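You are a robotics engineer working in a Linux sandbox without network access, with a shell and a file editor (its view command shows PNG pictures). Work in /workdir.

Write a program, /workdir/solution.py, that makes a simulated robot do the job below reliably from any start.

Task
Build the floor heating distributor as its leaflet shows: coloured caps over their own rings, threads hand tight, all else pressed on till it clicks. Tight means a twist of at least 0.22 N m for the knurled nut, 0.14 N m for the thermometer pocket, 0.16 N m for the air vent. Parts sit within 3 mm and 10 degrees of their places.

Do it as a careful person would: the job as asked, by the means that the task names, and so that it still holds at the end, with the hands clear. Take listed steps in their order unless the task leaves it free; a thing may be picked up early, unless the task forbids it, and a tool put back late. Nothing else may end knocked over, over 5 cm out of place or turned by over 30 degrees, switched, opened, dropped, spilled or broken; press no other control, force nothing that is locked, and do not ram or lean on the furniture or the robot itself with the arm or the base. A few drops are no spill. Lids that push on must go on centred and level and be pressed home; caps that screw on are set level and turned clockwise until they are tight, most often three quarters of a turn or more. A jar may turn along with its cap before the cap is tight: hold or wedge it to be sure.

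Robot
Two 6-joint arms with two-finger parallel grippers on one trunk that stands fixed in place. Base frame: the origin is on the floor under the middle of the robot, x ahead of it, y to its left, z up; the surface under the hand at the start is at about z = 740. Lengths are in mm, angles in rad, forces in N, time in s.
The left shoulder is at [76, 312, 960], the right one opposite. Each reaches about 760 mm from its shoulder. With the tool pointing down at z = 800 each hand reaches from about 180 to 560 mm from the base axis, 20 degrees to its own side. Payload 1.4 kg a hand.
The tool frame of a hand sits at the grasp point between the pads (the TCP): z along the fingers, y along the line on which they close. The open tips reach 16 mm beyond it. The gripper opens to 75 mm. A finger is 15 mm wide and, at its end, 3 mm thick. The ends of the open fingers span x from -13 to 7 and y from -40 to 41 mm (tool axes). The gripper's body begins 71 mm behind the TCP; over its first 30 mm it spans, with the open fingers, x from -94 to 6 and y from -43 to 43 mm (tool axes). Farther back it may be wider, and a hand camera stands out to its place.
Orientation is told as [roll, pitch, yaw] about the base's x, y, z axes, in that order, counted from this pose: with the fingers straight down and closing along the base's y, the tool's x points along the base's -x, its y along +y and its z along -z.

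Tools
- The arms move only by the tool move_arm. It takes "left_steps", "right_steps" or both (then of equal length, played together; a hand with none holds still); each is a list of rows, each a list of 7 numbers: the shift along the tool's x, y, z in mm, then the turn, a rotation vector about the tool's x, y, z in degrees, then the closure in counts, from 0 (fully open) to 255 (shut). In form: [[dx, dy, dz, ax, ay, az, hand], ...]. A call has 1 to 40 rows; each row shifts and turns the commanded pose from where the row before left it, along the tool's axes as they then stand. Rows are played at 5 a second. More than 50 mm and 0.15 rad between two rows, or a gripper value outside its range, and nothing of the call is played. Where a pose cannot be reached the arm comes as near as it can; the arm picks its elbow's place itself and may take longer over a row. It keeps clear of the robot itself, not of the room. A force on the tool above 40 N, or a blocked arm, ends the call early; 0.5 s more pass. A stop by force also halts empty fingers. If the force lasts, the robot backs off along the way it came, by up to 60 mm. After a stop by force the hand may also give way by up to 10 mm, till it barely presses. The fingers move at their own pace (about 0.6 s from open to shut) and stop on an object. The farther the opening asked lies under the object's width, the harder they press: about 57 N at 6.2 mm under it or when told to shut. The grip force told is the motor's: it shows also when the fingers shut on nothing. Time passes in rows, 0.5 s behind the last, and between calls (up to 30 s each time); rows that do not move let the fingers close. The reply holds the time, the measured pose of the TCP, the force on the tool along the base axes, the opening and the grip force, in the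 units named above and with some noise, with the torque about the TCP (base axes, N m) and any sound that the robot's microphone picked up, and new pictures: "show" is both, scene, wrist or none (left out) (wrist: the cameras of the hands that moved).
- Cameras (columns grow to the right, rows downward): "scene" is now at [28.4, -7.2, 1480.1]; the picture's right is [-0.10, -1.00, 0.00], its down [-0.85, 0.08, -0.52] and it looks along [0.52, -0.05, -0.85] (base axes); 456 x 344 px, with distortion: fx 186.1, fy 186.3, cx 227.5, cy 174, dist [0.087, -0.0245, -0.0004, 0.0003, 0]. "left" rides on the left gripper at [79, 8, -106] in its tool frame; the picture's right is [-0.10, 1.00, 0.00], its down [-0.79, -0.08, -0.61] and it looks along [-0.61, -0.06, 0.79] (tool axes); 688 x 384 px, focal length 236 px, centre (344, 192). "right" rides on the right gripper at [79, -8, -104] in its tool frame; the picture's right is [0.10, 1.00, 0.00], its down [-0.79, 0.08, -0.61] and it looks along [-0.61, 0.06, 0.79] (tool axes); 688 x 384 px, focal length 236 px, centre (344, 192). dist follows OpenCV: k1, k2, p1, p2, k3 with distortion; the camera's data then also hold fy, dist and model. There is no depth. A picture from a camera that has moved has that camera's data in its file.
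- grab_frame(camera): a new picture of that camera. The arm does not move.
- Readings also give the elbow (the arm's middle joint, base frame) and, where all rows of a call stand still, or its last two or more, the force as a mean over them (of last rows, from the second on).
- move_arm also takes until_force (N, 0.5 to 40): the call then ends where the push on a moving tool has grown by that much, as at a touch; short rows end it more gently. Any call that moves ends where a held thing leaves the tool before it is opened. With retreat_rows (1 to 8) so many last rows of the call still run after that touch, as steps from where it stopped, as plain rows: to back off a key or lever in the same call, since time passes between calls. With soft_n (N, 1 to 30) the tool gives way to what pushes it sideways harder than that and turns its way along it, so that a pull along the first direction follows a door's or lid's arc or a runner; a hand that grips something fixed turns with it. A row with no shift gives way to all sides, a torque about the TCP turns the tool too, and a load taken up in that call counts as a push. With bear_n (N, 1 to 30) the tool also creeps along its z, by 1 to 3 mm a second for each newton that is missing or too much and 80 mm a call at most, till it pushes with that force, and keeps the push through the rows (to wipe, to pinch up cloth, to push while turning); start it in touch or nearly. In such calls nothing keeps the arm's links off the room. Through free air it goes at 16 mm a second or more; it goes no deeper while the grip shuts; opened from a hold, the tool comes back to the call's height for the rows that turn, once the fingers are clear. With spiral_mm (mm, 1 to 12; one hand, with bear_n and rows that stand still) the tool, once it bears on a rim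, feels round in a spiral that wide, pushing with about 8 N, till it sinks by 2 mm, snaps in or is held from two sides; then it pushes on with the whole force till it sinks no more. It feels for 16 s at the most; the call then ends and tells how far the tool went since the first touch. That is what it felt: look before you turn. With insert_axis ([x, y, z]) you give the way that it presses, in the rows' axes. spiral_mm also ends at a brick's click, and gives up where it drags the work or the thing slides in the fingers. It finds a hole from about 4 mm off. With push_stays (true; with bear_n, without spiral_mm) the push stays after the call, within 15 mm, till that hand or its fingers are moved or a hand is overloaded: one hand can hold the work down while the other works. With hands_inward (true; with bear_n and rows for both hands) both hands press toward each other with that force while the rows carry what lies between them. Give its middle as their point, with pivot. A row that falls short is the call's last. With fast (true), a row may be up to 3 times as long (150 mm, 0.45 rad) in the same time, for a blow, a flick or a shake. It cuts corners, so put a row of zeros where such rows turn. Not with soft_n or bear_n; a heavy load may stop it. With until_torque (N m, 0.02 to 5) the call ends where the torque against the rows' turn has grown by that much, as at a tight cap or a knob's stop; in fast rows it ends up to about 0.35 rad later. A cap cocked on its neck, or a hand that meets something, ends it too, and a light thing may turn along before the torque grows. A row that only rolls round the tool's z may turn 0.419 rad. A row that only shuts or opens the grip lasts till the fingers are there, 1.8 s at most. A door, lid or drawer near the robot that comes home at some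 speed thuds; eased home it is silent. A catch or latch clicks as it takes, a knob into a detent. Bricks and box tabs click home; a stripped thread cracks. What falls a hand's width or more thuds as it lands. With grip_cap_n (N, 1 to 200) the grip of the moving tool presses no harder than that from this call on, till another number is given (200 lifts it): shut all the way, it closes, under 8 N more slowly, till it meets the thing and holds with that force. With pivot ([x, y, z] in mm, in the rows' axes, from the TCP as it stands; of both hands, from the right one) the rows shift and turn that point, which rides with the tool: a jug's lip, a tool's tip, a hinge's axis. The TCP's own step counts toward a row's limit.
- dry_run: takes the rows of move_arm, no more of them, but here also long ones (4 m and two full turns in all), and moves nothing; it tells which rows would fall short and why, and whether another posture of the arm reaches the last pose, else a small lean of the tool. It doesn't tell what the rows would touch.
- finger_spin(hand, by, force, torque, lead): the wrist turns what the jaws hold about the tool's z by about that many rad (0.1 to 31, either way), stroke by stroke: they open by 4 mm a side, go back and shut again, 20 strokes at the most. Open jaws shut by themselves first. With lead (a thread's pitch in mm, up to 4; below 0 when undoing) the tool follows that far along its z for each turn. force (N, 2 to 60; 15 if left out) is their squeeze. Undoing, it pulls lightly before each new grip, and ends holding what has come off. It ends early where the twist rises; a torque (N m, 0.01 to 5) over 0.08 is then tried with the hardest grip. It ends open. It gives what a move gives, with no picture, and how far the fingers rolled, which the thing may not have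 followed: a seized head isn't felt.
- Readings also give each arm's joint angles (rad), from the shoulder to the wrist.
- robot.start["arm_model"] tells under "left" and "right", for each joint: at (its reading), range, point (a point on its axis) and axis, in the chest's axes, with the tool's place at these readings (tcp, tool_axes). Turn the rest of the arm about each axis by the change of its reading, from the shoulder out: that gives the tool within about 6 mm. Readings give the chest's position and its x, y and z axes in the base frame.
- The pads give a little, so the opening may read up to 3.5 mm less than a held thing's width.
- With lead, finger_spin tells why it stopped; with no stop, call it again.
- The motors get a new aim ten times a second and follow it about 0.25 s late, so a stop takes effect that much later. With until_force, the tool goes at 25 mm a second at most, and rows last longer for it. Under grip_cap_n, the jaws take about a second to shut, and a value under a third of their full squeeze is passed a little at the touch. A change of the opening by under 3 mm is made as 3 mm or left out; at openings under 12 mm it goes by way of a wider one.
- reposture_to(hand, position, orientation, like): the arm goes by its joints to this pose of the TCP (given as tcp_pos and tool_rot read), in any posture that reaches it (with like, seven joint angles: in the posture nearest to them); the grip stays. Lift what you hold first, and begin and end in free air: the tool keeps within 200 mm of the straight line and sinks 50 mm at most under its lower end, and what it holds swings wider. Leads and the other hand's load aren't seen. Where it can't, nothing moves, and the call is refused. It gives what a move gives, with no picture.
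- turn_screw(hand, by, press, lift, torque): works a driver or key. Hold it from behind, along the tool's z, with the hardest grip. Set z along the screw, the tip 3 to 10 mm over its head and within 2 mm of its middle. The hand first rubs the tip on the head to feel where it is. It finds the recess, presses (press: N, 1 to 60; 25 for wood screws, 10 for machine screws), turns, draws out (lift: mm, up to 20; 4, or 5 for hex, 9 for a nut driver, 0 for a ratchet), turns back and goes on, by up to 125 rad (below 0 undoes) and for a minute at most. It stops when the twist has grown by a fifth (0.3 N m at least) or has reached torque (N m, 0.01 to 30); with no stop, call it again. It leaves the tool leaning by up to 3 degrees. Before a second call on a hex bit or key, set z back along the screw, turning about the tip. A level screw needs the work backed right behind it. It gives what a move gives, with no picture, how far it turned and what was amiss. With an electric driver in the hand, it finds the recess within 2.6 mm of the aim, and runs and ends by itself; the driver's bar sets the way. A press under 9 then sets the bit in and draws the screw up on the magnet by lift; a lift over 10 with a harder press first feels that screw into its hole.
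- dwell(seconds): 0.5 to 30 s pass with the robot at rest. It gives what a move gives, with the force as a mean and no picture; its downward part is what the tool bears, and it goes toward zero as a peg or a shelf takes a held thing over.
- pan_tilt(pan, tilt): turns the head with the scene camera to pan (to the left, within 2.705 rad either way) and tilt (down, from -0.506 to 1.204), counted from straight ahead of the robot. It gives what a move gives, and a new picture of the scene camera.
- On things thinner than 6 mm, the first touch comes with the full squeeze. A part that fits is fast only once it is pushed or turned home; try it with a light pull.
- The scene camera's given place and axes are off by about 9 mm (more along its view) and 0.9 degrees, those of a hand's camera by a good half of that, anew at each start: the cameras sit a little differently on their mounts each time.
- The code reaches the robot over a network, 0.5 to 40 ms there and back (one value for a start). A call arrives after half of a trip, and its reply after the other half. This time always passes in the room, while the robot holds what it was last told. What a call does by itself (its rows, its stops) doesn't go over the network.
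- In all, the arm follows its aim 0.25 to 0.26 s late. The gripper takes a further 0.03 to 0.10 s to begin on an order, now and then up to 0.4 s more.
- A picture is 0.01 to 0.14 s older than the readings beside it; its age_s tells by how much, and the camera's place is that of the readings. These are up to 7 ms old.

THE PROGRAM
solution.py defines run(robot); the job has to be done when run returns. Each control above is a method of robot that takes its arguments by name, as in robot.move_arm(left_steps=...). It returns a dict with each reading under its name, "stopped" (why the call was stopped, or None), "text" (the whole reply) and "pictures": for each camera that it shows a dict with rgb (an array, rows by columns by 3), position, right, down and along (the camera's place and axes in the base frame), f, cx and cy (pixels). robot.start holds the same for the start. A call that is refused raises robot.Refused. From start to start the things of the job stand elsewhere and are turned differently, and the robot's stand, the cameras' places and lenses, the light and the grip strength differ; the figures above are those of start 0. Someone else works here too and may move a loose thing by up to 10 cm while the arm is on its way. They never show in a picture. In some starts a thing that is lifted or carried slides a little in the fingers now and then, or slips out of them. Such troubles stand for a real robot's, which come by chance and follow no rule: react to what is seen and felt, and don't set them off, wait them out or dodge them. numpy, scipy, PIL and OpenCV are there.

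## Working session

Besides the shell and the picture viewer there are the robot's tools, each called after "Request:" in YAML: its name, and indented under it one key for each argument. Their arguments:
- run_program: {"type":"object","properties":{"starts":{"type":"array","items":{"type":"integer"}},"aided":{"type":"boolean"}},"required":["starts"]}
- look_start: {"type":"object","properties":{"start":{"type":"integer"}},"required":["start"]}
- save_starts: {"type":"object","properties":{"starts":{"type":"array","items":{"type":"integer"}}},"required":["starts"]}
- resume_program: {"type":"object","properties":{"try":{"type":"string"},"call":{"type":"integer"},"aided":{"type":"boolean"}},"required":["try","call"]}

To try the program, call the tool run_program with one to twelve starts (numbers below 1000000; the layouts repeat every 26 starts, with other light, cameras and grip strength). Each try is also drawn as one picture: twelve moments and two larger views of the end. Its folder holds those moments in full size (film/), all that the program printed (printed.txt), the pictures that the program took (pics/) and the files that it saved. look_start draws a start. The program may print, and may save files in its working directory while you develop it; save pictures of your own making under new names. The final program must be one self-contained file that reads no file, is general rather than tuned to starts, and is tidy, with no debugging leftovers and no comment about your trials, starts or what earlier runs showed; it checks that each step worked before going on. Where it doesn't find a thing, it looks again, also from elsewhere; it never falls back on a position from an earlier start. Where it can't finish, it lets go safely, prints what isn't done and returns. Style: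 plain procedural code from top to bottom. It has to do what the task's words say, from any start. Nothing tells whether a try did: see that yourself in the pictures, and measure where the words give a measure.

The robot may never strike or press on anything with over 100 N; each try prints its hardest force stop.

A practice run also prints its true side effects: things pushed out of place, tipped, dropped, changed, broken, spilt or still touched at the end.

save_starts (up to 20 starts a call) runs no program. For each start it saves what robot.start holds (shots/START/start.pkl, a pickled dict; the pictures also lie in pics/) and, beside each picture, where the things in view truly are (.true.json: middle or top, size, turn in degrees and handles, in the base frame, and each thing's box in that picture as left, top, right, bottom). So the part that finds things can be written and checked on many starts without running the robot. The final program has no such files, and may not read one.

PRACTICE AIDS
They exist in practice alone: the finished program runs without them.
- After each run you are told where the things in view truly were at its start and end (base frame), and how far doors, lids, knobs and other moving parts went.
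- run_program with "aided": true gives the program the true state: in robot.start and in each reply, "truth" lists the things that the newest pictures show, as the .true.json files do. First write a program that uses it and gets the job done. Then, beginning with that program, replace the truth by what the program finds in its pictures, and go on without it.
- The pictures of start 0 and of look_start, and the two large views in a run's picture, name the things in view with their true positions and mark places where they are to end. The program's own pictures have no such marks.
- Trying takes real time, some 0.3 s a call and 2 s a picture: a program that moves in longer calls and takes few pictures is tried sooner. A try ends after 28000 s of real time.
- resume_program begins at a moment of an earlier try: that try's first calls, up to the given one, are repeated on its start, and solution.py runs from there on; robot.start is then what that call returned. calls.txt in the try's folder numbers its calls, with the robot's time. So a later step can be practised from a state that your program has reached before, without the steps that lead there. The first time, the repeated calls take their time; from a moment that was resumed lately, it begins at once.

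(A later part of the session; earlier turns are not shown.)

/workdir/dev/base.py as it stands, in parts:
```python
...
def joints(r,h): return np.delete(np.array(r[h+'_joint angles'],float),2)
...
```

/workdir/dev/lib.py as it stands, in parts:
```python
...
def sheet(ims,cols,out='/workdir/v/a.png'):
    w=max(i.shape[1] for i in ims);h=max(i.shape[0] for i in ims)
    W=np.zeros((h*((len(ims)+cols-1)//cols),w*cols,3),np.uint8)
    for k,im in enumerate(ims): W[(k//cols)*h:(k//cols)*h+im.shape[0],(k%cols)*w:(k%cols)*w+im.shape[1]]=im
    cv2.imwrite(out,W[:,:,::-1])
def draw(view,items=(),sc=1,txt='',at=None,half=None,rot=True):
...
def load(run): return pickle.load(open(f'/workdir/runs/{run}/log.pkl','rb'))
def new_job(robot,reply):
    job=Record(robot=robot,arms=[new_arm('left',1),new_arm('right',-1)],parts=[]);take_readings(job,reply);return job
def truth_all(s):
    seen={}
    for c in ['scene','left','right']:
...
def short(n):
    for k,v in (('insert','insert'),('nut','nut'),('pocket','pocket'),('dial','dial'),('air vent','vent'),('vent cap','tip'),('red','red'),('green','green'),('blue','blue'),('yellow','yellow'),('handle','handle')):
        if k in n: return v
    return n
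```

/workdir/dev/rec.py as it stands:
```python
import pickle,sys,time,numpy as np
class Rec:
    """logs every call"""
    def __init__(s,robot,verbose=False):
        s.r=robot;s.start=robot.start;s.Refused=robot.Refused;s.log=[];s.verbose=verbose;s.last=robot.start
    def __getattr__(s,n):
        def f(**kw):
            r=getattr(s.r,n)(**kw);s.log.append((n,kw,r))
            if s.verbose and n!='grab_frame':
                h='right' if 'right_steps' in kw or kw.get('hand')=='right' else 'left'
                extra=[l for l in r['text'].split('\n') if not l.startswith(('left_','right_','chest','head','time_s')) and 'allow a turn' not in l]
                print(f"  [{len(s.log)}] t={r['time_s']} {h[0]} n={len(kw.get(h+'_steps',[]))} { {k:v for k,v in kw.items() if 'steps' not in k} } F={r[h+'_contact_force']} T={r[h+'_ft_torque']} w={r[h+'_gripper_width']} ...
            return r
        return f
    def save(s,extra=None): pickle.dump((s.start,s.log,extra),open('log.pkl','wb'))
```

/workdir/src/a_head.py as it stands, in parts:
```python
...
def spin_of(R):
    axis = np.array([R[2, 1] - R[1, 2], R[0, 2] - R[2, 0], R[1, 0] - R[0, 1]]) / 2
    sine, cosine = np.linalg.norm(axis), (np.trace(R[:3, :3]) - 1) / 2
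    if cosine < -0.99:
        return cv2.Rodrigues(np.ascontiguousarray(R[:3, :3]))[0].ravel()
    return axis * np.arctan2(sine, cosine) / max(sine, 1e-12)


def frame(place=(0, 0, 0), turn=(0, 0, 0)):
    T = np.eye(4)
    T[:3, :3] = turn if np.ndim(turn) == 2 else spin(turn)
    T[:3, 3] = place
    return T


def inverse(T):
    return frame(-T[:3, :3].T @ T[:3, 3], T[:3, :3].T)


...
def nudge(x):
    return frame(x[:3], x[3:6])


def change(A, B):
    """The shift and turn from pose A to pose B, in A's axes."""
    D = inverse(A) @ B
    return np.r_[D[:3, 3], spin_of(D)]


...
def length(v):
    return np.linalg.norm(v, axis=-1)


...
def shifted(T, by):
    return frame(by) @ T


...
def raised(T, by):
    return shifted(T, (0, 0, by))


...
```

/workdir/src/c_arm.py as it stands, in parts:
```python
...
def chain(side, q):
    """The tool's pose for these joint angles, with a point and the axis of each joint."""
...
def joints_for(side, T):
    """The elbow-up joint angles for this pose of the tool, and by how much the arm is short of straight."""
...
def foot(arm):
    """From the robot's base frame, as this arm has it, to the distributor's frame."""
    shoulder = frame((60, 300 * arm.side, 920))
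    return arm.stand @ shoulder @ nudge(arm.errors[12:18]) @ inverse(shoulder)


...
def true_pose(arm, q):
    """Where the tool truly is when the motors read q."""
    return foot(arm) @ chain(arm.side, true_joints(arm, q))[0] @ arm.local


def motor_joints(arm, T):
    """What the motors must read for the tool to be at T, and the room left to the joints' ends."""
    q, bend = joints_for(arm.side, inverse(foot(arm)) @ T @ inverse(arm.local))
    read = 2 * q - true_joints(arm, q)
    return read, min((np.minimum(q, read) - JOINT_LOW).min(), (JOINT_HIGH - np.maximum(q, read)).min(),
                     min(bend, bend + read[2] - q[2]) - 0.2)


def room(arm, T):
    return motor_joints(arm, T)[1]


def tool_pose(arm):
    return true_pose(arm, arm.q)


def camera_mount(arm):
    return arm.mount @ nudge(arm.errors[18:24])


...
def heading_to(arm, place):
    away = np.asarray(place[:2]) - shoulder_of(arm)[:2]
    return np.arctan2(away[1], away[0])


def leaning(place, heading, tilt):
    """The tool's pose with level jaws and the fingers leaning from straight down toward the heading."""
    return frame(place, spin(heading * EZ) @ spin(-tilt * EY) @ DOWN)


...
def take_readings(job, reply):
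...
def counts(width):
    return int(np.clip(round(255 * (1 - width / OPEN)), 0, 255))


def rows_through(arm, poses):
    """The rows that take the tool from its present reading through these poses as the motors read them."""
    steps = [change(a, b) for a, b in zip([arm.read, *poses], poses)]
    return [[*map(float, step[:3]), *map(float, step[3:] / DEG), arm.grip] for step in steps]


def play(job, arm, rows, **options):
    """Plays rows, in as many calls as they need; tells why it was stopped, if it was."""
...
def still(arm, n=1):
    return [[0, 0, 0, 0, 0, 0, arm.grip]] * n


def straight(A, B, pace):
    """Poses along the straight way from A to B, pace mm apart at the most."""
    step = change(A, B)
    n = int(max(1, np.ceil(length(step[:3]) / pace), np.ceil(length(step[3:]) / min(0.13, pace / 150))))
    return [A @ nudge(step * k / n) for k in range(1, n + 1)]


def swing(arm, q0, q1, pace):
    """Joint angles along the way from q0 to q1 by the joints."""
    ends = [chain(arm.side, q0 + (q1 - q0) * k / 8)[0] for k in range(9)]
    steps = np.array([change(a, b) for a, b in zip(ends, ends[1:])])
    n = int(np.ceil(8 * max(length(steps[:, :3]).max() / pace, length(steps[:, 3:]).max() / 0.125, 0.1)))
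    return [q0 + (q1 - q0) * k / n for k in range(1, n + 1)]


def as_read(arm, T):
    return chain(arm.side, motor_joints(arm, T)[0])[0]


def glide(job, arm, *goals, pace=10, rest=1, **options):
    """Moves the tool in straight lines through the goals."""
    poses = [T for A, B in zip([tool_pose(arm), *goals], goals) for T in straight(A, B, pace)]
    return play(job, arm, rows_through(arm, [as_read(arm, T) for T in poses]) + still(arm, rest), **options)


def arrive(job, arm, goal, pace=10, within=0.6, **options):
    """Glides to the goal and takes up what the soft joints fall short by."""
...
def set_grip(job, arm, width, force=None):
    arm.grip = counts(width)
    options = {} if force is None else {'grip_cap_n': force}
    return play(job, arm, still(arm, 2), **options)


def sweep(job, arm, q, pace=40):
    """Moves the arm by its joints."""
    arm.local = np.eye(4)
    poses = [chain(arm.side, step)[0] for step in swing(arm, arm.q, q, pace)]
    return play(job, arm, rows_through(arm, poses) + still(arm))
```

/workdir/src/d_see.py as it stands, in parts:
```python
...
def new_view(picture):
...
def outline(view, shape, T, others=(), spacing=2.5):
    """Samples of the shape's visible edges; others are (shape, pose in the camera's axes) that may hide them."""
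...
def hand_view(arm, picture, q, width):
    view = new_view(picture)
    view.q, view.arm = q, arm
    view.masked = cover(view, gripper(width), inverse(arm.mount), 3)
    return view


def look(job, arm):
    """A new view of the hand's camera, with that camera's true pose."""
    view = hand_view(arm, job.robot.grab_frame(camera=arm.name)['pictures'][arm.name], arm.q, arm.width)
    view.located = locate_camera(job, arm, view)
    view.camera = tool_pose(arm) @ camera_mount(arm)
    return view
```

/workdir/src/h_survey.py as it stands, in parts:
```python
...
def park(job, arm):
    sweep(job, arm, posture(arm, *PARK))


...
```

```bash
cd /workdir; for s in 0 3 4 9; do tail -n 8 runs/009_start$s/out.txt | cut -c1-260; done; du -sh runs; cd dev; cat >> lib.py <<'E'
def replay(run):
    """calibrated job and the views of a logged run"""
    start,log,arms=load(run);job=new_job(None,start);job.arms=[Record(**a) for a in arms];views=[];truth={}
    for n,kw,r in log:
        if n=='grab_frame' and kw['camera']!='scene':
            arm=job.arms[kw['camera']=='right'];arm.local=np.eye(4);v=hand_view(arm,r['pictures'][arm.name],arm.q,arm.width);v.camera=tool_pose(arm)@camera_mount(arm);views.append(v)
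        elif n!='grab_frame': take_readings(job,r)
        for t in r.get('truth',[]): truth[t['name'],tuple(t['centre'])]=t
    return job,views,list(truth.values())
E
python - <<'E'
from lib import *
job,V,T=replay('009_start4')
sheet([draw(v,[(outline(v,FIXTURE,inverse(v.camera)).uv,(255,0,255))],.75)[70:] for v in V[:11]]+[draw(V[11+1],[],.75)[70:]],3)
for s in range(12):
    job,V,T=replay(f'009_start{s}')
    for arm in job.arms:
        e=np.array([change(true_pose(arm,q)@camera_mount(arm),C) for q,C,_ in arm.sightings]);print(s,len(e),np.sqrt((e**2).mean(0))*[1,1,1,57,57,57],inverse(foot(arm))[:3,3],end=' | ')
    print(len(T))
E
```

```text
[[  1.    -0.02   0.   710.  ]
 [  0.02   1.     0.   -65.  ]
 [  0.     0.     1.   749.  ]
 [  0.     0.     0.     1.  ]]
[np.float64(0.51), np.float64(0.51), np.float64(0.49), np.float64(0.54), np.float64(0.47), np.float64(0.5), np.float64(0.49)]
11 10 [-1.01  0.14 -0.42  1.43 -0.96  1.87  0.    0.03  0.02  0.28  1.17  0.02] [17.14 -8.26 -1.62] [ 0.16 -0.48  0.25] [0.52 0.1  0.63] 84.36239409446716 3.329610591
[np.float64(0.41), np.float64(0.43), np.float64(0.47), np.float64(0.47), np.float64(0.39), np.float64(0.41), np.float64(0.42)]
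11 10 [ 0.67  1.31 -0.53  0.2  -0.86  2.42  0.    0.    0.01  0.33  1.4  -0.07] [ 23.48 -14.45  -1.81] [-0.04 -1.33  0.17] [-0.26 -0.05 -0.94] 157.5560040473938 5.756287901
[[  1.     0.02   0.   665.  ]
 [ -0.02   1.     0.   -90.  ]
 [  0.     0.     1.   749.  ]
 [  0.     0.     0.     1.  ]]
[np.float64(0.48), np.float64(0.48), np.float64(0.45), np.float64(0.49), np.float64(0.44), np.float64(0.48), np.float64(0.5)]
11 10 [ 0.5   0.22 -0.22 -1.23 -1.13  1.6   0.    0.01  0.    0.32  1.05 -0.05] [-23.81  37.96  -0.61] [ 0.16 -0.5  -0.13] [ 0.28  0.06 -0.28] 85.57153415679932 3.330570361
[np.float64(0.43), np.float64(0.44), np.float64(0.44), np.float64(0.46), np.float64(0.44), np.float64(0.42), np.float64(0.44)]
11 10 [-0.47  0.84 -0.96 -1.51  1.29  0.32  0.    0.01  0.03  0.31  1.12 -0.09] [-38.29  37.2   -0.24] [-0.07 -0.68 -0.12] [-0.25  0.26  0.27] 152.81187176704407 5.942500827
[[  1.    -0.02   0.   615.  ]
 [  0.02   1.     0.    95.  ]
 [  0.     0.     1.   749.  ]
 [  0.     0.     0.     1.  ]]
[np.float64(0.46), np.float64(0.47), np.float64(0.45), np.float64(0.47), np.float64(0.46), np.float64(0.42), np.float64(0.45)]
11 10 [-0.27  0.59 -0.27  0.44  2.19 -4.6   0.    0.02  0.01  0.33  1.17  0.01] [-27.75  -4.43  -2.1 ] [-0.08 -0.84  0.07] [ 0.26  0.27 -0.68] 90.62879490852356 3.251853641
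[np.float64(0.45), np.float64(0.47), np.float64(0.5), np.float64(0.47), np.float64(0.5), np.float64(0.51), np.float64(0.46)]
11 10 [ 0.37  0.82 -0.11 -0.58 -1.72 -0.42  0.    0.01 -0.    0.37  0.98  0.  ] [-21.26  -2.11  -1.09] [-0.18 -1.04  0.09] [-0.42 -0.24  0.18] 159.38718628883362 5.782311748
[[  1.   0.   0. 620.]
 [  0.   1.   0. -75.]
 [  0.   0.   1. 749.]
 [  0.   0.   0.   1.]]
[np.float64(0.54), np.float64(0.56), np.float64(0.54), np.float64(0.53), np.float64(0.47), np.float64(0.55), np.float64(0.52)]
11 10 [-0.35  0.09 -0.07  2.79 -0.78  1.34  0.    0.03  0.06  0.31  1.1  -0.08] [-7.62 -7.98 -2.55] [ 0.21 -0.58  0.09] [0.34 0.06 0.24] 85.16182518005371 3.128577518
[np.float64(0.47), np.float64(0.47), np.float64(0.46), np.float64(0.51), np.float64(0.51), np.float64(0.5), np.float64(0.47)]
11 10 [-0.26  0.13 -0.49 -1.69 -1.4   1.18  0.    0.01 -0.02  0.33  1.21 -0.09] [-30.19 -13.06  -1.65] [-0.15 -0.34 -0.06] [ 0.32 -0.28 -0.19] 143.34983730316162 5.978250471
664M	runs
0 11 [0.56 0.4  0.43 0.06 0.1  0.05] [689.84 -59.98 746.3 ] | 0 11 [0.43 0.68 0.4  0.08 0.12 0.06] [683.16 -52.27 736.51] | 16
1 11 [0.36 0.3  0.34 0.04 0.11 0.05] [636.71 -14.48 745.43] | 1 11 [0.37 0.64 0.42 0.09 0.08 0.07] [628.63 -10.82 742.25] | 17
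2 11 [0.39 0.23 0.25 0.06 0.1  0.06] [574.48  31.22 746.96] | 2 11 [0.55 0.43 0.36 0.06 0.08 0.05] [595.67  33.59 737.64] | 17
3 11 [0.5  0.37 0.61 0.05 0.15 0.06] [ 688.24 -127.04  745.29] | 3 11 [0.36 0.45 0.21 0.03 0.08 0.06] [ 700.86 -125.67  741.85] | 16
4 11 [0.28 0.51 0.17 0.07 0.09 0.05] [639.96  98.96 742.27] | 4 11 [0.55 0.65 0.49 0.07 0.11 0.05] [633.74  96.72 740.89] | 16
5 11 [0.48 0.43 0.42 0.05 0.13 0.1 ] [678.04 -24.41 745.18] | 5 11 [0.39 0.51 0.18 0.07 0.11 0.05] [696.68 -24.3  740.88] | 16
6 11 [0.38 0.28 0.18 0.04 0.08 0.07] [633.78  29.21 748.74] | 6 11 [0.51 0.61 0.31 0.07 0.11 0.04] [632.64  35.13 742.65] | 16
7 11 [0.55 0.4  0.39 0.07 0.12 0.06] [632.74 -63.5  742.43] | 7 11 [0.56 0.47 0.22 0.07 0.11 0.05] [640.44 -64.06 743.89] | 16
8 11 [0.45 0.56 0.51 0.08 0.12 0.04] [687.42 -66.58 743.24] | 8 11 [0.48 0.66 0.3  0.09 0.08 0.07] [685.61 -62.14 738.28] | 16
9 11 [0.34 0.45 0.27 0.1  0.1  0.07] [625.34 -68.5  747.18] | 9 11 [0.35 0.38 0.28 0.05 0.1  0.05] [648.9  -60.84 747.72] | 16
10 11 [0.47 0.47 0.7  0.05 0.13 0.07] [ 702.56 -110.99  747.75] | 10 11 [0.37 0.66 0.26 0.08 0.07 0.05] [685.3  -99.8  744.16] | 16
11 11 [0.57 0.34 0.27 0.04 0.09 0.07] [591.23  37.82 743.75] | 11 11 [0.46 0.71 0.29 0.09 0.08 0.04] [581.57  43.94 743.83] | 16
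```

View /workdir/v/a.png

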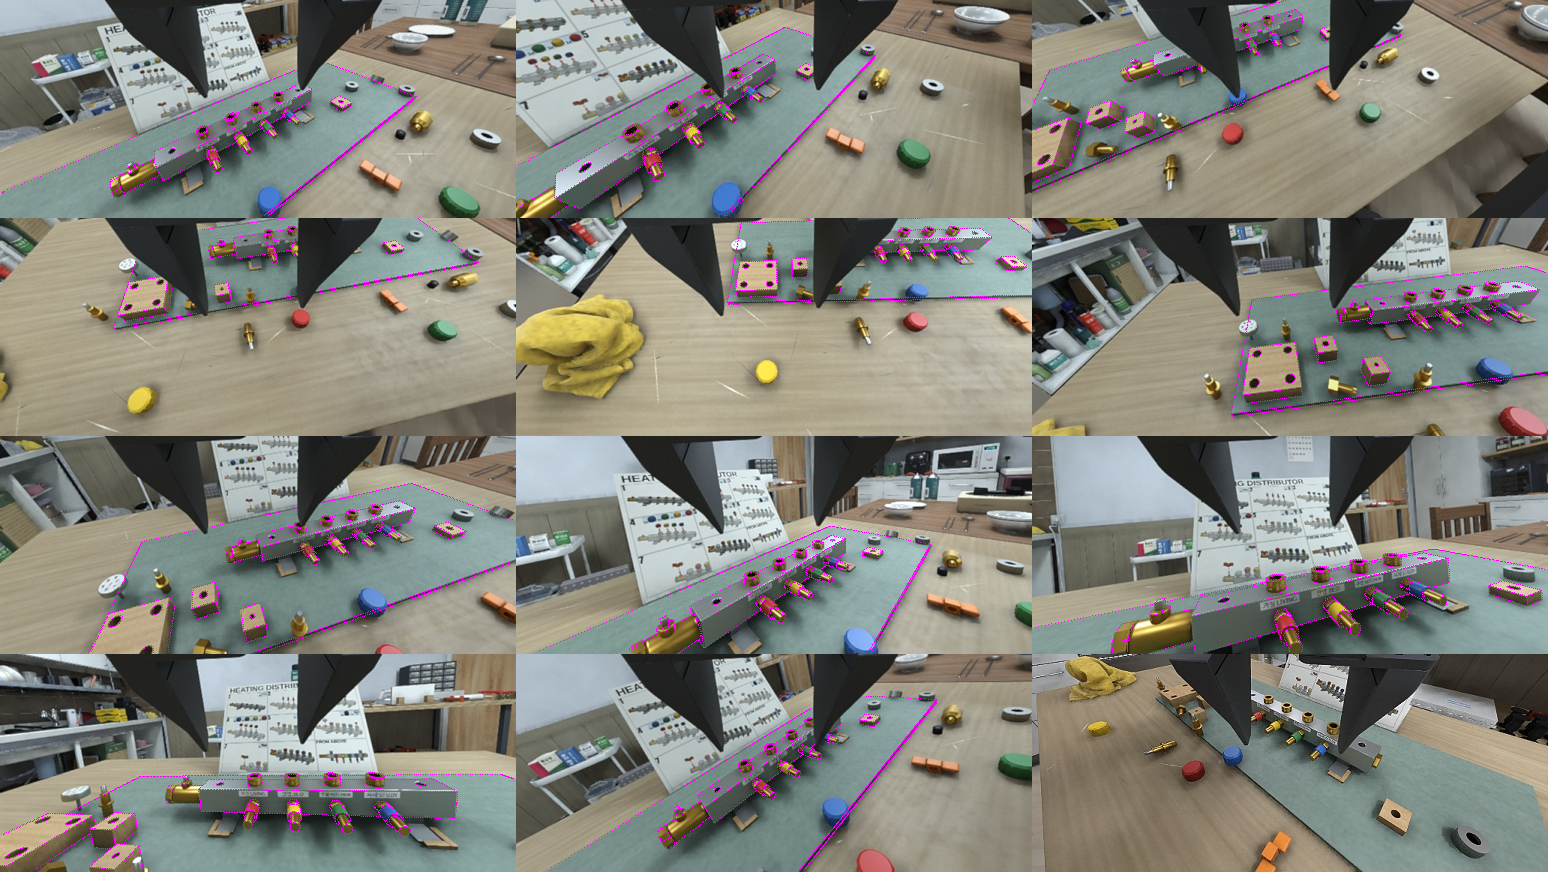

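```bash
cd /workdir; df -h . | tail -1; rm -rf runs/00[2456]_* runs/009_*/pics; cat >> dev/lib.py <<'E'
STAND={0:(690,-65),1:(640,-15),2:(590,35),3:(690,-127),4:(640,97),5:(690,-25),6:(640,35),7:(640,-65),8:(690,-65),9:(640,-65),10:(690,-106),11:(590,35)}
def cached(robot):
    """job with the calibration of an earlier run of this start"""
    s=int(os.getcwd().split('start')[-1]);job=new_job(robot,robot.start)
    if not os.path.exists(f'/workdir/dev/cal{s}.pkl'): pickle.dump(load(f'009_start{s}')[2],open(f'/workdir/dev/cal{s}.pkl','wb'))
    job.arms=[Record(**a) for a in pickle.load(open(f'/workdir/dev/cal{s}.pkl','rb'))];take_readings(job,robot.start);job.s=s
    return job
def W(s,p): return np.array(p,float)-(*STAND[s],749)
E
cat > dev/ex.py <<'E'
from lib import *
from rec import Rec
def pinch(point,heading,tilt,pad=(-1,0,5)): return leaning(point,heading,tilt*DEG)@frame(-np.array(pad,float))
def goto(job,arm,T,z=170):
    A=tool_pose(arm)
    if A[2,3]<z-20: glide(job,arm,raised(A,z-A[2,3]),pace=25,rest=0)
    U=raised(T,max(0,z-T[2,3]));assert room(arm,U)>0,room(arm,U);sweep(job,arm,motor_joints(arm,U)[0],30);glide(job,arm,T,pace=20)
def peek(job,arm,tag,names=()):
    v=look(job,arm);T=job.robot.log[-1][2].get('truth',[])
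    print('LOOK',len(job.robot.log),tag,v.located,round(getattr(v,'fit',0),2),'tool',tool_pose(arm)[:3,3],[(short(t['name']),W(job.s,t['centre']).tolist(),t['tilt'],t['yaw']) for t in T if short(t['name']) in names and (abs(W(job.s,t['centre'])[0])<40 or length(W(job.s,t['centre'])-tool_pose(arm)[:3,3])<50)],flush=True)
    return v
def pos(arm): return tool_pose(arm)[:3,3]
def pick(job,arm,P,tilt,width,heading=None,pad=(-1,0,5),force=200):
    G=pinch(P,heading_to(arm,P) if heading is None else heading,tilt,pad);arm.grip=counts(width)
    goto(job,arm,raised(G,45));look(job,arm);arrive(job,arm,G);print('at',pos(arm)-G[:3,3]);set_grip(job,arm,0,force);print('gripped',pos(arm)-G[:3,3]);arm.part=1
    glide(job,arm,raised(G,40))
def wrap(f):
    def run(robot):
        sys.stdout=open('out.txt','w');robot=Rec(robot,True);job=cached(robot)
        try: f(job,robot,*job.arms)
        finally: robot.save([vars(a) for a in job.arms])
    return run
E
cat > solution.py <<'E'
import sys; sys.path.insert(0,'/workdir/dev')
from ex import *
@wrap
def run(job,robot,L,R):
    park(job,R)
    pick(job,L,W(1,(455,412,740+40)),55,45);peek(job,L,'held',['insert'])
    S=np.array([0,-31,SEAT_TOP]);G=pinch(S+40*EZ,heading_to(L,S),55)
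    goto(job,L,raised(G,15));peek(job,L,'over',['insert']);arrive(job,L,raised(G,5));peek(job,L,'over2',['insert'])
    glide(job,L,raised(G,-20),pace=3,until_force=12);peek(job,L,'in',['insert'])
    play(job,L,still(L,8),bear_n=15,insert_axis=list(-tool_pose(L)[2,:3]));peek(job,L,'bear15',['insert'])
    play(job,L,still(L,8),bear_n=30,insert_axis=list(-tool_pose(L)[2,:3]));peek(job,L,'bear30',['insert'])
    set_grip(job,L,40);L.part=None;glide(job,L,raised(tool_pose(L),40));peek(job,L,'rel',['insert'])
    goto(job,L,pinch((-100,100,170),0,40));park(job,L)
    pick(job,R,W(1,(306,-339,740+11)),46,60,pad=(1,0,8));peek(job,R,'held',['nut'])
    G=pinch(S+11*EZ,heading_to(R,S),46,(1,0,8))
    goto(job,R,raised(G,50));peek(job,R,'over',['nut','insert']);arrive(job,R,raised(G,38));peek(job,R,'over2',['nut'])
    glide(job,R,raised(G,-15),pace=3,until_force=10);peek(job,R,'on',['nut','insert'])
    set_grip(job,R,46);R.part=None;peek(job,R,'rel',['nut','insert'])
E
```

```text
/dev/vda        252G  2.1G   80G   3% /
```

Request:
run_program:
  starts: [1]
  aided: true

```text
start 1: the program ran to its end; ended at 72 s after 52 calls; force stops 0; side effects: wj bar is still touched; picture: runs/010_start1/film.png
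truly, at the start (base frame, mm): valve insert middle [455.0, 412.0, 770.0], turned 47.0 degrees; valve insert middle [446.0, 189.0, 770.0], turned 15.0 degrees; valve insert middle [516.0, 296.0, 779.0], turned 49.0 degrees; valve insert middle [510.0, 246.0, 779.0], turned 179.0 degrees; knurled nut middle [577.0, -318.0, 758.0], turned -162.0 degrees; knurled nut middle [518.0, -328.0, 758.0], turned -119.0 degrees; knurled nut middle [306.0, -339.0, 749.0], turned -37.0 degrees; knurled nut middle [486.0, -436.0, 756.0], turned -71.0 degrees; red valve cap middle [426.0, 89.0, 751.0], turned -86.0 degrees; yellow valve cap middle [673.0, 369.0, 760.0], turned 77.0 degrees; green valve cap middle [390.0, -102.0, 751.0], turned 126.0 degrees; blue valve cap middle [450.0, -21.0, 751.0], turned -154.0 degrees; thermometer pocket middle [606.0, 370.0, 762.0], turned -173.0 degrees; dial thermometer middle [416.0, 316.0, 762.0], turned -180.0 degrees; air vent middle [575.0, -260.0, 785.0], turned -90.0 degrees; vent cap middle [542.0, -160.0, 757.0], turned 85.0 degrees
truly, at the end (base frame, mm): valve insert middle [446.0, 189.0, 770.0], turned 15.0 degrees; valve insert middle [516.0, 296.0, 779.0], turned 49.0 degrees; valve insert middle [510.0, 246.0, 779.0], turned 179.0 degrees; knurled nut middle [577.0, -318.0, 758.0], turned -162.0 degrees; knurled nut middle [306.0, -339.0, 749.0], turned -37.0 degrees; red valve cap middle [426.0, 89.0, 751.0], turned -86.0 degrees; yellow valve cap middle [673.0, 369.0, 760.0], turned 77.0 degrees; green valve cap middle [390.0, -102.0, 751.0], turned 126.0 degrees; blue valve cap middle [450.0, -21.0, 751.0], turned -154.0 degrees; thermometer pocket middle [606.0, 370.0, 762.0], turned -173.0 degrees; dial thermometer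 middle [416.0, 316.0, 762.0], turned -180.0 degrees; air vent middle [575.0, -260.0, 785.0], turned -90.0 degrees; vent cap middle [542.0, -160.0, 757.0], turned 85.0 degrees; butterfly handle middle [425.0, -295.0, 749.0], turned 1.0 degrees; distributor bar middle [630.0, 15.0, 784.0], turned -90.0 degrees; valve kit board middle [645.0, 10.0, 761.0], turned -90.0 degrees
```

```bash
cd /workdir; cut -c1-330 $(ls -d runs/* | tail -1)/out.txt
```

```text
  [1] t=1.4 r n=4 {} F=[1.5, -1.3, -0.8] T=[-0.03, 0.04, -0.04] w=75.1 gf=0.0  
  [2] t=4.5 l n=13 {} F=[1.8, -0.3, 0.1] T=[0.0, 0.03, 0.03] w=45.1 gf=0.0  
  [3] t=6.2 l n=6 {} F=[0.3, -0.3, 1.2] T=[-0.01, 0.03, 0.05] w=45.1 gf=0.1  
  [5] t=8.1 l n=6 {} F=[0.3, -1.3, 0.9] T=[-0.01, 0.03, 0.02] w=45.1 gf=0.1  
  [6] t=9.1 l n=2 {} F=[0.1, 0.4, -1.6] T=[0.02, -0.02, -0.02] w=45.1 gf=0.1  
  [7] t=10.0 l n=2 {} F=[0.6, 0.2, -1.4] T=[-0.01, -0.01, 0.02] w=45.1 gf=0.1  
at [ 0.51 -1.03  0.64]
  [8] t=11.3 l n=2 {'grip_cap_n': 200} F=[-0.9, 0.3, 0.3] T=[0.01, -0.01, 0.03] w=12.4 gf=56.3  
gripped [ 0.11 -0.74  0.54]
  [9] t=12.9 l n=5 {} F=[0.3, -0.1, -1.4] T=[0.01, -0.02, -0.02] w=12.4 gf=55.7  
LOOK 10 held True 0.36 tool [-191.34  425.28   70.94] [('insert', [-187.0, 427.0, 59.0], 1, 46.0)]
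  [11] t=14.3 l n=4 {} F=[0.6, -0.6, -3.8] T=[0.04, -0.05, -0.02] w=12.4 gf=55.9  
  [12] t=19.1 l n=21 {} F=[-7.6, 4.7, -1.7] T=[-0.04, -0.04, 0.03] w=12.4 gf=55.9  
  [13] t=20.5 l n=4 {} F=[7.1, -3.7, -1.0] T=[0.07, 0.01, 0.01] w=12.4 gf=56.3  
LOOK 14 over True 0.45 tool [ -2.03 -30.1  125.5 ] [('insert', [2.0, -32.0, 112.0], 1, -1.0)]
  [15] t=21.5 l n=2 {} F=[3.9, -2.9, -0.5] T=[0.01, 0.04, 0.01] w=12.4 gf=56.3  
  [16] t=22.4 l n=2 {} F=[-0.3, 0.0, -0.9] T=[0.01, 0.06, 0.01] w=12.4 gf=55.8  
  [17] t=23.4 l n=2 {} F=[6.2, -2.7, -2.0] T=[-0.02, 0.0, 0.0] w=12.4 gf=55.8  
LOOK 18 over2 True 0.4 tool [ -3.95 -25.92 114.95] [('insert', [1.0, -29.0, 103.0], 1, 0.0)]
  [19] t=25.8 l n=9 {'until_force': 12} F=[-0.3, 0.4, 4.4] T=[0.05, 0.12, -0.02] w=12.4 gf=55.6  
LOOK 20 in True 0.44 tool [  4.62 -33.72 111.7 ] [('insert', [10.0, -36.0, 100.0], 3, -1.0)]
  [21] t=28.0 l n=8 {'bear_n': 15, 'insert_axis': [np.float64(0.84944142531005), np.float64(0.0031199046254317257), np.float64(0.5276736976222697)]} F=[-3.1, 2.1, 10.1] T=[0.05, 0.12, 0.0] w=12.4 gf=56.1  
LOOK 22 bear15 True 0.36 tool [ 14.23 -39.66  97.6 ] [('insert', [20.0, -43.0, 87.0], 7, -1.0)]
  [23] t=30.2 l n=8 {'bear_n': 30, 'insert_axis': [np.float64(0.8861603027891746), np.float64(0.0042299818450311985), np.float64(0.46335949867698634)]} F=[-2.6, 3.2, 14.4] T=[0.12, 0.15, 0.06] w=12.2 gf=56.1  
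LOOK 24 bear30 True 0.26 tool [ 23.7  -39.65  73.23] [('insert', [31.0, -41.0, 63.0], 4, -5.0)]
  [25] t=31.4 l n=2 {} F=[-1.4, 5.0, 11.0] T=[-0.18, 0.07, -0.02] w=40.0 gf=0.0  
  [26] t=33.0 l n=5 {} F=[-0.7, -0.1, 2.3] T=[-0.06, -0.04, 0.04] w=40.2 gf=0.2  
LOOK 27 rel True 0.32 tool [ 10.1  -37.32  69.38] []
  [28] t=35.2 l n=5 {} F=[-8.1, 5.5, -0.7] T=[-0.07, -0.06, 0.04] w=40.2 gf=0.1  
  [29] t=37.3 l n=8 {} F=[5.1, -3.2, -0.3] T=[0.0, 0.04, -0.09] w=40.2 gf=0.1  
  [30] t=38.2 l n=2 {} F=[-2.4, 1.3, 0.1] T=[-0.03, 0.03, -0.02] w=40.2 gf=0.0  
  [31] t=42.4 l n=18 {} F=[-1.1, -0.9, -0.5] T=[0.07, 0.0, 0.01] w=40.2 gf=0.0  
  [32] t=44.7 r n=9 {} F=[1.5, -0.1, 0.9] T=[0.01, 0.0, -0.02] w=59.9 gf=0.1  
  [33] t=46.1 r n=7 {} F=[-1.0, -1.2, 2.1] T=[0.03, 0.06, 0.0] w=59.9 gf=0.0  ["right hand out of reach, approached as far as the arm can: row 4 (row 4: the arm would meet the robot's body; short by 7.0 mm and 0.0 rad)"]
  [35] t=46.9 r n=11 {} F=[-0.9, -1.5, 0.9] T=[0.05, 0.02, 0.01] w=59.9 gf=0.1  ["right hand out of reach, approached as far as the arm can: row 1 (row 1: the arm would meet the robot's body; short by 10.0 mm and 0.0 rad)"]
  [36] t=47.6 r n=11 {} F=[-0.7, -0.6, 1.7] T=[0.06, 0.05, 0.01] w=59.9 gf=0.0  ["right hand out of reach, approached as far as the arm can: row 1 (row 1: the arm would meet the robot's body; short by 10.0 mm and 0.0 rad)"]
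  [37] t=48.4 r n=11 {} F=[0.4, -0.2, 1.1] T=[0.04, 0.03, 0.02] w=59.9 gf=0.0  ["right hand out of reach, approached as far as the arm can: row 1 (row 1: the arm would meet the robot's body; short by 9.0 mm and 0.0 rad)"]
at [ 0.85  1.36 92.11]
  [38] t=49.7 r n=2 {'grip_cap_n': 200} F=[-0.8, -0.4, -0.6] T=[-0.03, 0.01, 0.04] w=0.0 gf=43.2  
gripped [ 0.95  1.82 92.19]
  [39] t=50.5 r n=7 {} F=[-0.9, -0.4, -0.5] T=[-0.05, -0.02, 0.0] w=0.0 gf=43.2  ["right hand out of reach, approached as far as the arm can: row 1 (row 1: the arm would meet the robot's body; short by 10.0 mm and 0.0 rad)"]
LOOK 40 held True 0.37 tool [-338.18 -321.22  100.51] []
  [41] t=51.7 r n=3 {} F=[0.6, 1.3, -1.4] T=[0.0, -0.09, -0.03] w=0.0 gf=43.2  
  [42] t=56.0 r n=19 {} F=[-4.0, -1.6, -0.3] T=[-0.02, -0.02, 0.02] w=0.0 gf=43.1  
  [43] t=57.1 r n=3 {} F=[1.3, 0.3, 1.5] T=[0.02, 0.0, -0.03] w=0.0 gf=42.8  
LOOK 44 over True 0.49 tool [ -4.53 -31.95 136.08] []
  [45] t=58.4 r n=3 {} F=[-0.4, 0.4, 0.6] T=[0.0, 0.01, 0.0] w=0.0 gf=43.5  
  [46] t=59.3 r n=2 {} F=[4.4, 1.7, -0.1] T=[0.04, 0.01, 0.01] w=0.0 gf=43.1  
  [47] t=60.2 r n=2 {} F=[-1.9, -0.9, -1.4] T=[-0.01, -0.04, 0.01] w=0.0 gf=43.0  
LOOK 48 over2 True 0.46 tool [ -3.37 -33.17 126.24] []
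  [49] t=64.9 r n=20 {'until_force': 10} F=[-0.9, 0.1, 6.9] T=[0.0, -0.03, 0.03] w=0.0 gf=43.4  
LOOK 50 on True 0.45 tool [ -5.28 -34.57  77.81] []
  [51] t=71.5 r n=2 {} F=[-4.7, -2.9, 5.7] T=[0.0, 0.08, -0.01] w=10.8 gf=0.1  
LOOK 52 rel True 0.45 tool [ -5.93 -33.75  83.39] []
```

```bash
cd /workdir/dev; cat >> lib.py <<'E'
def track(run):
    """commanded and measured joints after each plain move"""
    start,log,arms=load(run);job=new_job(None,start);cmd={a.name:a.read for a in job.arms};out=[]
    for k,(n,kw,r) in enumerate(log):
        if n=='grab_frame': continue
        take_readings(job,r)
        for a in job.arms:
            if a.name+'_steps' in kw:
                for row in kw[a.name+'_steps']:
                    if cmd[a.name] is not None: cmd[a.name]=cmd[a.name]@nudge(np.r_[row[:3],np.array(row[3:6])*DEG])
                if 'bear_n' in kw or r['stopped'] or 'out of reach' in r['text']: cmd[a.name]=None
                if cmd[a.name] is None: continue
                T,P,A=chain(a.side,a.q);tau=(np.cross(A,T[:3,3]-P)@a.force)/1000+A@a.torque
                out.append((k+1,a.name,joints_for(a.side,cmd[a.name])[0],a.q,tau,r['time_s']))
    return out
E
python - <<'E'
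from lib import *
pq=None
for k,h,qc,q,tau,t in track('010_start1'):
    if h=='left': print(k,'dcmd',(qc-pq)/DEG if pq is not None else '','lag',(qc-q)/DEG,'tau',tau);pq=qc
X=[];Y=[]
for s in range(6):
    for k,h,qc,q,tau,t in track(f'009_start{s}'): X.append(qc-q);Y.append(tau)
X=np.array(X);Y=np.array(Y)
for j in range(6): print(j,np.polyfit(X[:,j],Y[:,j],1),np.corrcoef(X[:,j],Y[:,j])[0,1].round(2),(X[:,j]/DEG).mean().round(2),(X[:,j]/DEG).std().round(2),np.abs(Y[:,j]).mean().round(2))
E
```

```text
2 dcmd  lag [-0.44  0.28 -0.49  0.15 -0.45 -0.45] tau [ 0.28 -0.07 -0.51 -0.27 -0.1   0.05]
3 dcmd [ -0.55  16.99   8.36 -25.39  -0.44  -0.45] lag [ 0.1   0.32 -0.16 -0.17 -0.19 -0.17] tau [ 0.1  -0.46 -0.42 -0.21 -0.02  0.05]
5 dcmd [  0.35  12.32   1.22 -13.34   0.2    0.14] lag [ 0.2  -0.01 -0.53  0.51  0.05 -0.02] tau [ 0.52 -0.3  -0.17 -0.11 -0.21  0.07]
6 dcmd [ 0.11 -0.31 -0.33  0.61  0.25  0.16] lag [ 0.17 -0.21 -0.29  0.56  0.18  0.06] tau [-0.13  0.56  0.31  0.22  0.05 -0.04]
7 dcmd [-0.03 -0.21  0.25  0.06  0.13  0.08] lag [ 0.03 -0.13 -0.33  0.68  0.25  0.15] tau [-0.03  0.42  0.1   0.13  0.02  0.02]
8 dcmd [0. 0. 0. 0. 0. 0.] lag [-0.02 -0.04 -0.28  0.35 -0.04  0.01] tau [-0.25  0.01  0.23  0.07  0.12 -0.01]
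9 dcmd [ -0.17 -10.09  -0.82  10.85  -0.2   -0.03] lag [-0.23  0.04 -0.31 -0.16 -0.21 -0.03] tau [ 0.09  0.48  0.3   0.17 -0.04 -0.01]
11 dcmd [  0.03 -18.74  -9.    27.71   0.03   0.02] lag [-0.23 -0.22  0.17 -0.59 -0.26 -0.08] tau [ 0.32  1.39  1.29  0.52 -0.12 -0.  ]
12 dcmd [ 46.84  58.76 -88.79  29.22  -0.11   0.12] lag [-0.1   0.47 -1.17  0.36  0.07 -0.19] tau [-0.12  1.37  2.25  1.77  0.03  0.01]
13 dcmd [-0.07  2.41  5.48 -7.75 -0.11  0.18] lag [-0.05 -0.21  0.04 -0.18  0.03 -0.02] tau [-0.31  0.05 -1.21 -1.15  0.13 -0.05]
15 dcmd [-0.03 -0.47  3.09 -2.83  0.01  0.15] lag [ 0.04 -0.55  0.49 -0.97  0.1   0.16] tau [ 0.33 -0.08 -0.82 -0.71 -0.07  0.04]
16 dcmd [ 0.08 -0.35  0.47 -0.79  0.07  0.18] lag [ 0.05 -0.76  1.18 -1.47  0.22  0.24] tau [ 0.09  0.67  0.49  0.26 -0.03  0.03]
17 dcmd [ 0.01 -0.2   0.66 -0.49  0.13  0.08] lag [-0.08 -0.52  0.43 -0.72 -0.16  0.2 ] tau [-0.57  0.68 -0.65 -0.8   0.14 -0.02]
19 dcmd [ 0.1   2.38  0.64 -2.8  -0.51 -0.09] lag [ 0.01  0.2   0.88  1.06 -0.17  0.08] tau [-0.11 -2.73 -1.65 -0.6  -0.    0.01]
0 [-3.96  0.02] -0.04 0.0 0.14 0.18
1 [5.23 0.06] 0.06 0.07 0.27 0.33
2 [-7.65  0.1 ] -0.07 -0.1 0.44 0.69
3 [-3.05  0.09] -0.03 0.06 0.36 0.49
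4 [-2.67 -0.01] -0.09 -0.03 0.2 0.08
5 [-0.09  0.01] -0.01 -0.02 0.24 0.04
```

```bash
cd /workdir/dev; python - <<'E'
from lib import *
start,log,arms=load('010_start1');job=new_job(None,start);L=Record(**arms[0]);cal=Record(**pickle.load(open('cal1.pkl','rb'))[0]);cal.local=np.eye(4)
tr={k:qc for k,h,qc,q,tau,t in track('010_start1') if h=='left'}
ims=[]
for k,(n,kw,r) in enumerate(log[:27],1):
    if n!='grab_frame':
        take_readings(job,r);a=job.arms[0]
        if k>11: print(k,'q',a.q/DEG,'model',true_pose(cal,a.q)[:3,3],'cmd',true_pose(cal,tr[k])[:3,3] if k in tr else '',a.force,a.torque)
    elif k>11:
        for q,C,d in L.sightings:
            if np.allclose(q,a.q):
                T=C@inverse(camera_mount(cal));M=true_pose(cal,q);print('     seen',T[:3,3],'rot err',spin_of(T[:3,:3]@M[:3,:3].T)/DEG,'sd',np.sqrt(np.diag(d))[:3]); ims.append(draw(r['pictures']['left']['rgb'],[(outline(new_view(r['pictures']['left']),FIXTURE,inverse(C)).uv,(255,0,255))],2,str(k),(344,150),(190,120)))
sheet(ims[:4],2)
print(log[18][2]['text'])
E
```

```text
12 q [30.65 57.78 47.28 19.06 89.88  2.44] model [ -6.35 -27.7  171.39] cmd [ -3.7  -27.54 173.58] [-7.6  4.7 -1.7] [-0.04 -0.04  0.03]
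13 q [30.53 60.87 51.56 11.85 89.81  2.45] model [ -2.06 -28.55 126.3 ] cmd [ -1.12 -28.37 129.  ] [ 7.1 -3.7 -1. ] [0.07 0.01 0.01]
     seen [ -1.59 -30.25 124.74] rot err [ 0.06  0.31 -0.15] sd [0.24 0.21 0.2 ]
15 q [30.43 60.74 54.19  9.81 89.76  2.42] model [ -4.47 -25.71 114.64] cmd [ -3.   -26.92 120.15] [ 3.9 -2.9 -0.5] [0.01 0.04 0.01]
16 q [30.5  60.61 53.97  9.52 89.7   2.52] model [ -3.39 -27.63 118.59] cmd [ -2.55 -28.26 123.  ] [-0.3  0.  -0.9] [0.01 0.06 0.01]
17 q [30.64 60.17 55.38  8.27 90.21  2.64] model [ -4.37 -27.32 116.98] cmd [ -3.14 -27.72 121.86] [ 6.2 -2.7 -2. ] [-0.02  0.    0.  ]
     seen [ -3.76 -26.02 114.4 ] rot err [0.12 0.28 0.28] sd [0.21 0.15 0.13]
19 q [30.65 61.83 55.58  3.69 89.71  2.67] model [  3.34 -33.77 110.68] cmd [ -2.88 -30.7   98.68] [-0.3  0.4  4.4] [ 0.05  0.12 -0.02]
     seen [  5.11 -33.83 110.92] rot err [-0.11  0.17  0.05] sd [0.19 0.22 0.18]
21 q [30.76 64.37 57.6  -4.91 89.64  2.67] model [ 11.98 -40.63  93.92] cmd  [-3.1  2.1 10.1] [0.05 0.12 0.  ]
     seen [ 14.75 -39.77  96.76] rot err [-0.27 -0.08  0.26] sd [0.18 0.13 0.12]
23 q [ 30.83  68.25  60.16 -15.8   91.47   2.4 ] model [ 21.4  -40.57  66.43] cmd  [-2.6  3.2 14.4] [0.12 0.15 0.06]
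     seen [ 23.51 -40.18  73.5 ] rot err [-0.14 -3.23 -0.06] sd [0.15 0.1  0.12]
25 q [ 30.56  68.51  60.5  -15.81  91.04   2.86] model [ 20.52 -38.14  60.95] cmd  [-1.4  5.  11. ] [-0.18  0.07 -0.02]
26 q [30.86 66.74 56.95 -4.33 90.04  3.03] model [  8.45 -38.66  69.35] cmd  [-0.7 -0.1  2.3] [-0.06 -0.04  0.04]
     seen [ 10.64 -37.39  68.43] rot err [-0.01  0.29  0.38] sd [0.09 0.11 0.08]
time_s: 25.8
left_tcp_pos: [644.3, -49.6, 863.4]
left_tool_rot: [-0.082, -1.026, -0.445]
left_contact_force: [-0.3, 0.4, 4.4]
left_ft_torque: [0.05, 0.12, -0.02]
left_gripper_width: 12.4
left_gripper_force: 55.6
left_joint angles: [0.534, 1.079, 0.0, 0.969, 0.065, 1.566, 0.047]
left_elbow: [277.0, 170.9, 1085.1]
right_tcp_pos: [248.8, -480.3, 980.7]
right_tool_rot: [-0.004, 0.002, -0.003]
right_contact_force: [0.0, -0.7, 0.7]
right_ft_torque: [-0.01, 0.02, -0.02]
right_gripper_width: 75.1
right_gripper_force: 0.1
right_joint angles: [-0.656, 0.084, 0.0, 1.737, 1.321, 1.574, -0.653]
right_elbow: [93.0, -326.0, 1223.0]
left joints allow a turn about the tool's z of: [2.094, -1.92]
chest position: [-0.2, -0.1, 960.0]
chest axes: [[1.0, 0.0, 0.0001], [0.0, 1.0, 0.0], [-0.0001, 0.0, 1.0]]
head pan, tilt: [0.037, 0.899]
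```

View /workdir/v/a.png

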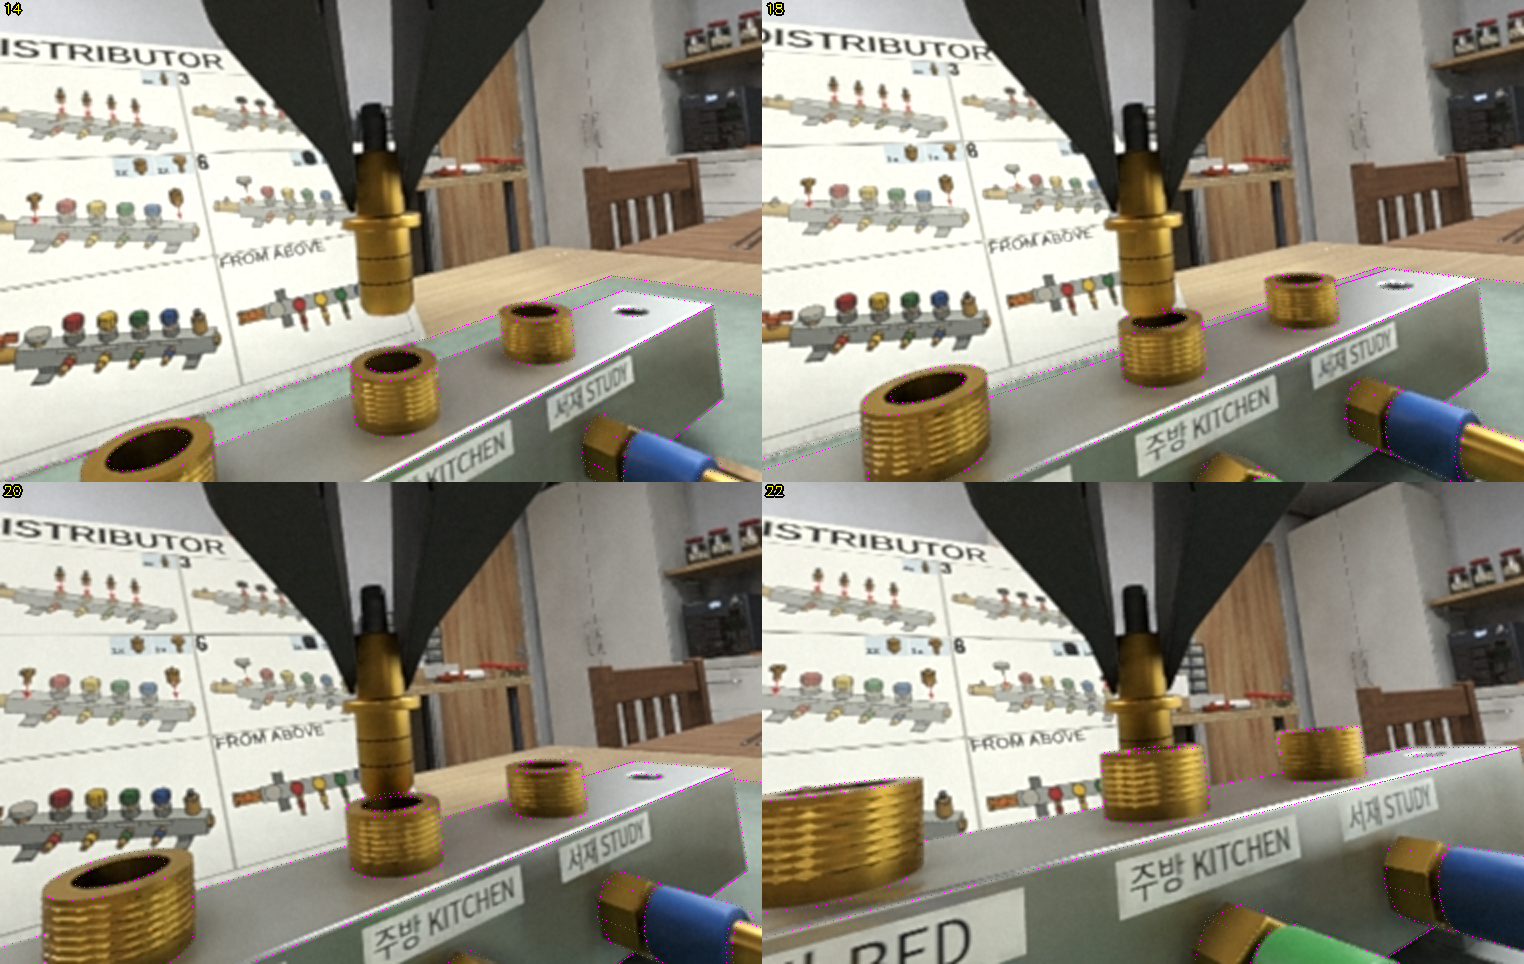

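```bash
cd /workdir/src; python - <<'E'
s=open('c_arm.py').read()
a=s.index("def rows_through");b=s.index("def straight(")
s=s[:a]+'''def play(job, arm, aims, rest=1, **options):
    """Commands the joint angles one after another, then rests some rows; tells why it was stopped, if it was."""
    poses = [chain(arm.side, q)[0] for q in aims]
    poses += (poses[-1:] or [arm.command]) * rest
    for first in range(0, len(poses), 40):
        batch = poses[first:first + 40]
        steps = [change(a, b) for a, b in zip([arm.command, *batch], batch)]
        rows = [[*map(float, step[:3].round(4)), *map(float, (step[3:] / DEG).round(5)), arm.grip] for step in steps]
        take_readings(job, job.robot.move_arm(**{arm.name + '_steps': rows}, **options))
        arm.command = batch[-1]
        trouble = job.reply['stopped'] or ('out of reach' in job.reply['text'] and 'out of reach')
        if trouble:
            arm.command, arm.adrift = arm.read, True
            return trouble
    return None


def aim_of(arm):
    return joints_for(arm.side, arm.command)[0]


'''+s[b:]
a=s.index("def as_read")
s=s[:a]+'''def glide(job, arm, *goals, pace=10, **options):
    """Moves the tool in straight lines through the goals."""
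    poses = [T for A, B in zip([true_pose(arm, aim_of(arm)), *goals], goals) for T in straight(A, B, pace)]
    return play(job, arm, [motor_joints(arm, T)[0] for T in poses], **options)


def sweep(job, arm, q, pace=40):
    """Moves the arm by its joints."""
    arm.local = np.eye(4)
    return play(job, arm, swing(arm, aim_of(arm), q, pace))


def set_grip(job, arm, width, force=None):
    arm.grip = counts(width)
    return play(job, arm, [], rest=2, **({} if force is None else {'grip_cap_n': force}))
'''
open('c_arm.py','w').write(s)
s=open('../dev/lib.py').read()
s=s.replace("take_readings(job,robot.start);job.s=s","take_readings(job,robot.start);job.s=s\n    for a in job.arms: a.command=a.read;a.adrift=False")
s=s.replace("take_readings(job,reply);return job","take_readings(job,reply)\n    for a in job.arms: a.command=a.read;a.adrift=False\n    return job")
open('../dev/lib.py','w').write(s)
s=open('../dev/ex.py').read().replace('arrive(','glide(').replace("robot=Rec(robot,True)","robot=Rec(robot,VERB[0])").replace("def wrap(f)","VERB=[True]\ndef wrap(f)")
s+='''
def tau_of(a):
    T,P,A=chain(a.side,a.q);return (np.cross(A,T[:3,3]-P)@a.force)/1000+A@a.torque
def rep(job,a,tag): print(f"{tag:12s} t={job.reply['time_s']} lag",(aim_of(a)-a.q)/DEG,'d',a.read[:3,3]-a.command[:3,3],'tau',tau_of(a),'F',a.force,job.reply['stopped'] or '',flush=True)
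def wait(job,t): take_readings(job,job.robot.dwell(seconds=t))
'''
open('../dev/ex.py','w').write(s)
E
cd ..; cat > solution.py <<'E'
import sys; sys.path.insert(0,'/workdir/dev')
from ex import *
VERB[0]=False
@wrap
def run(job,robot,L,R):
    rep(job,L,'start');park(job,R)
    S=np.array([0,-31,SEAT_TOP]);h=heading_to(L,S);G=pinch(S-5*EZ,h,52,(1,0,8));L.grip=counts(45)
    U=raised(G,40);goto(job,L,U);rep(job,L,'goto')
    for t in (.5,1,3): wait(job,t);rep(job,L,'wait')
    rad=np.array([np.cos(h),np.sin(h),0]);lat=np.cross(EZ,rad)
    for nm,d in (('lat',lat),('rad',rad),('up',EZ)):
        for k in (1,2,4,3,2,0):
            glide(job,L,shifted(U,d*k),rest=1);rep(job,L,f'{nm}{k}')
        wait(job,2);rep(job,L,'wait')
    look(job,L);glide(job,L,G,rest=3);look(job,L);glide(job,L,G,rest=3);set_grip(job,L,0,200);rep(job,L,'grip');q0=aim_of(L)
    for j,amp in ((1,1.5),(2,2.5),(3,5),(0,1),(4,4),(5,6),(0,-1),(4,-4),(5,-6)):
        for f in (.5,1,0):
            q=q0.copy();q[j]+=amp*f*DEG
            play(job,L,swing(L,aim_of(L),q,8),rest=5);rep(job,L,f'J{j+1} {amp*f}')
    peek(job,L,'pre')
    for z in (15,30,45,60): glide(job,L,raised(G,z),rest=5);rep(job,L,f'lift{z}')
    robot.pan_tilt(pan=0,tilt=.9)
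E
```

```text
(no output)
```

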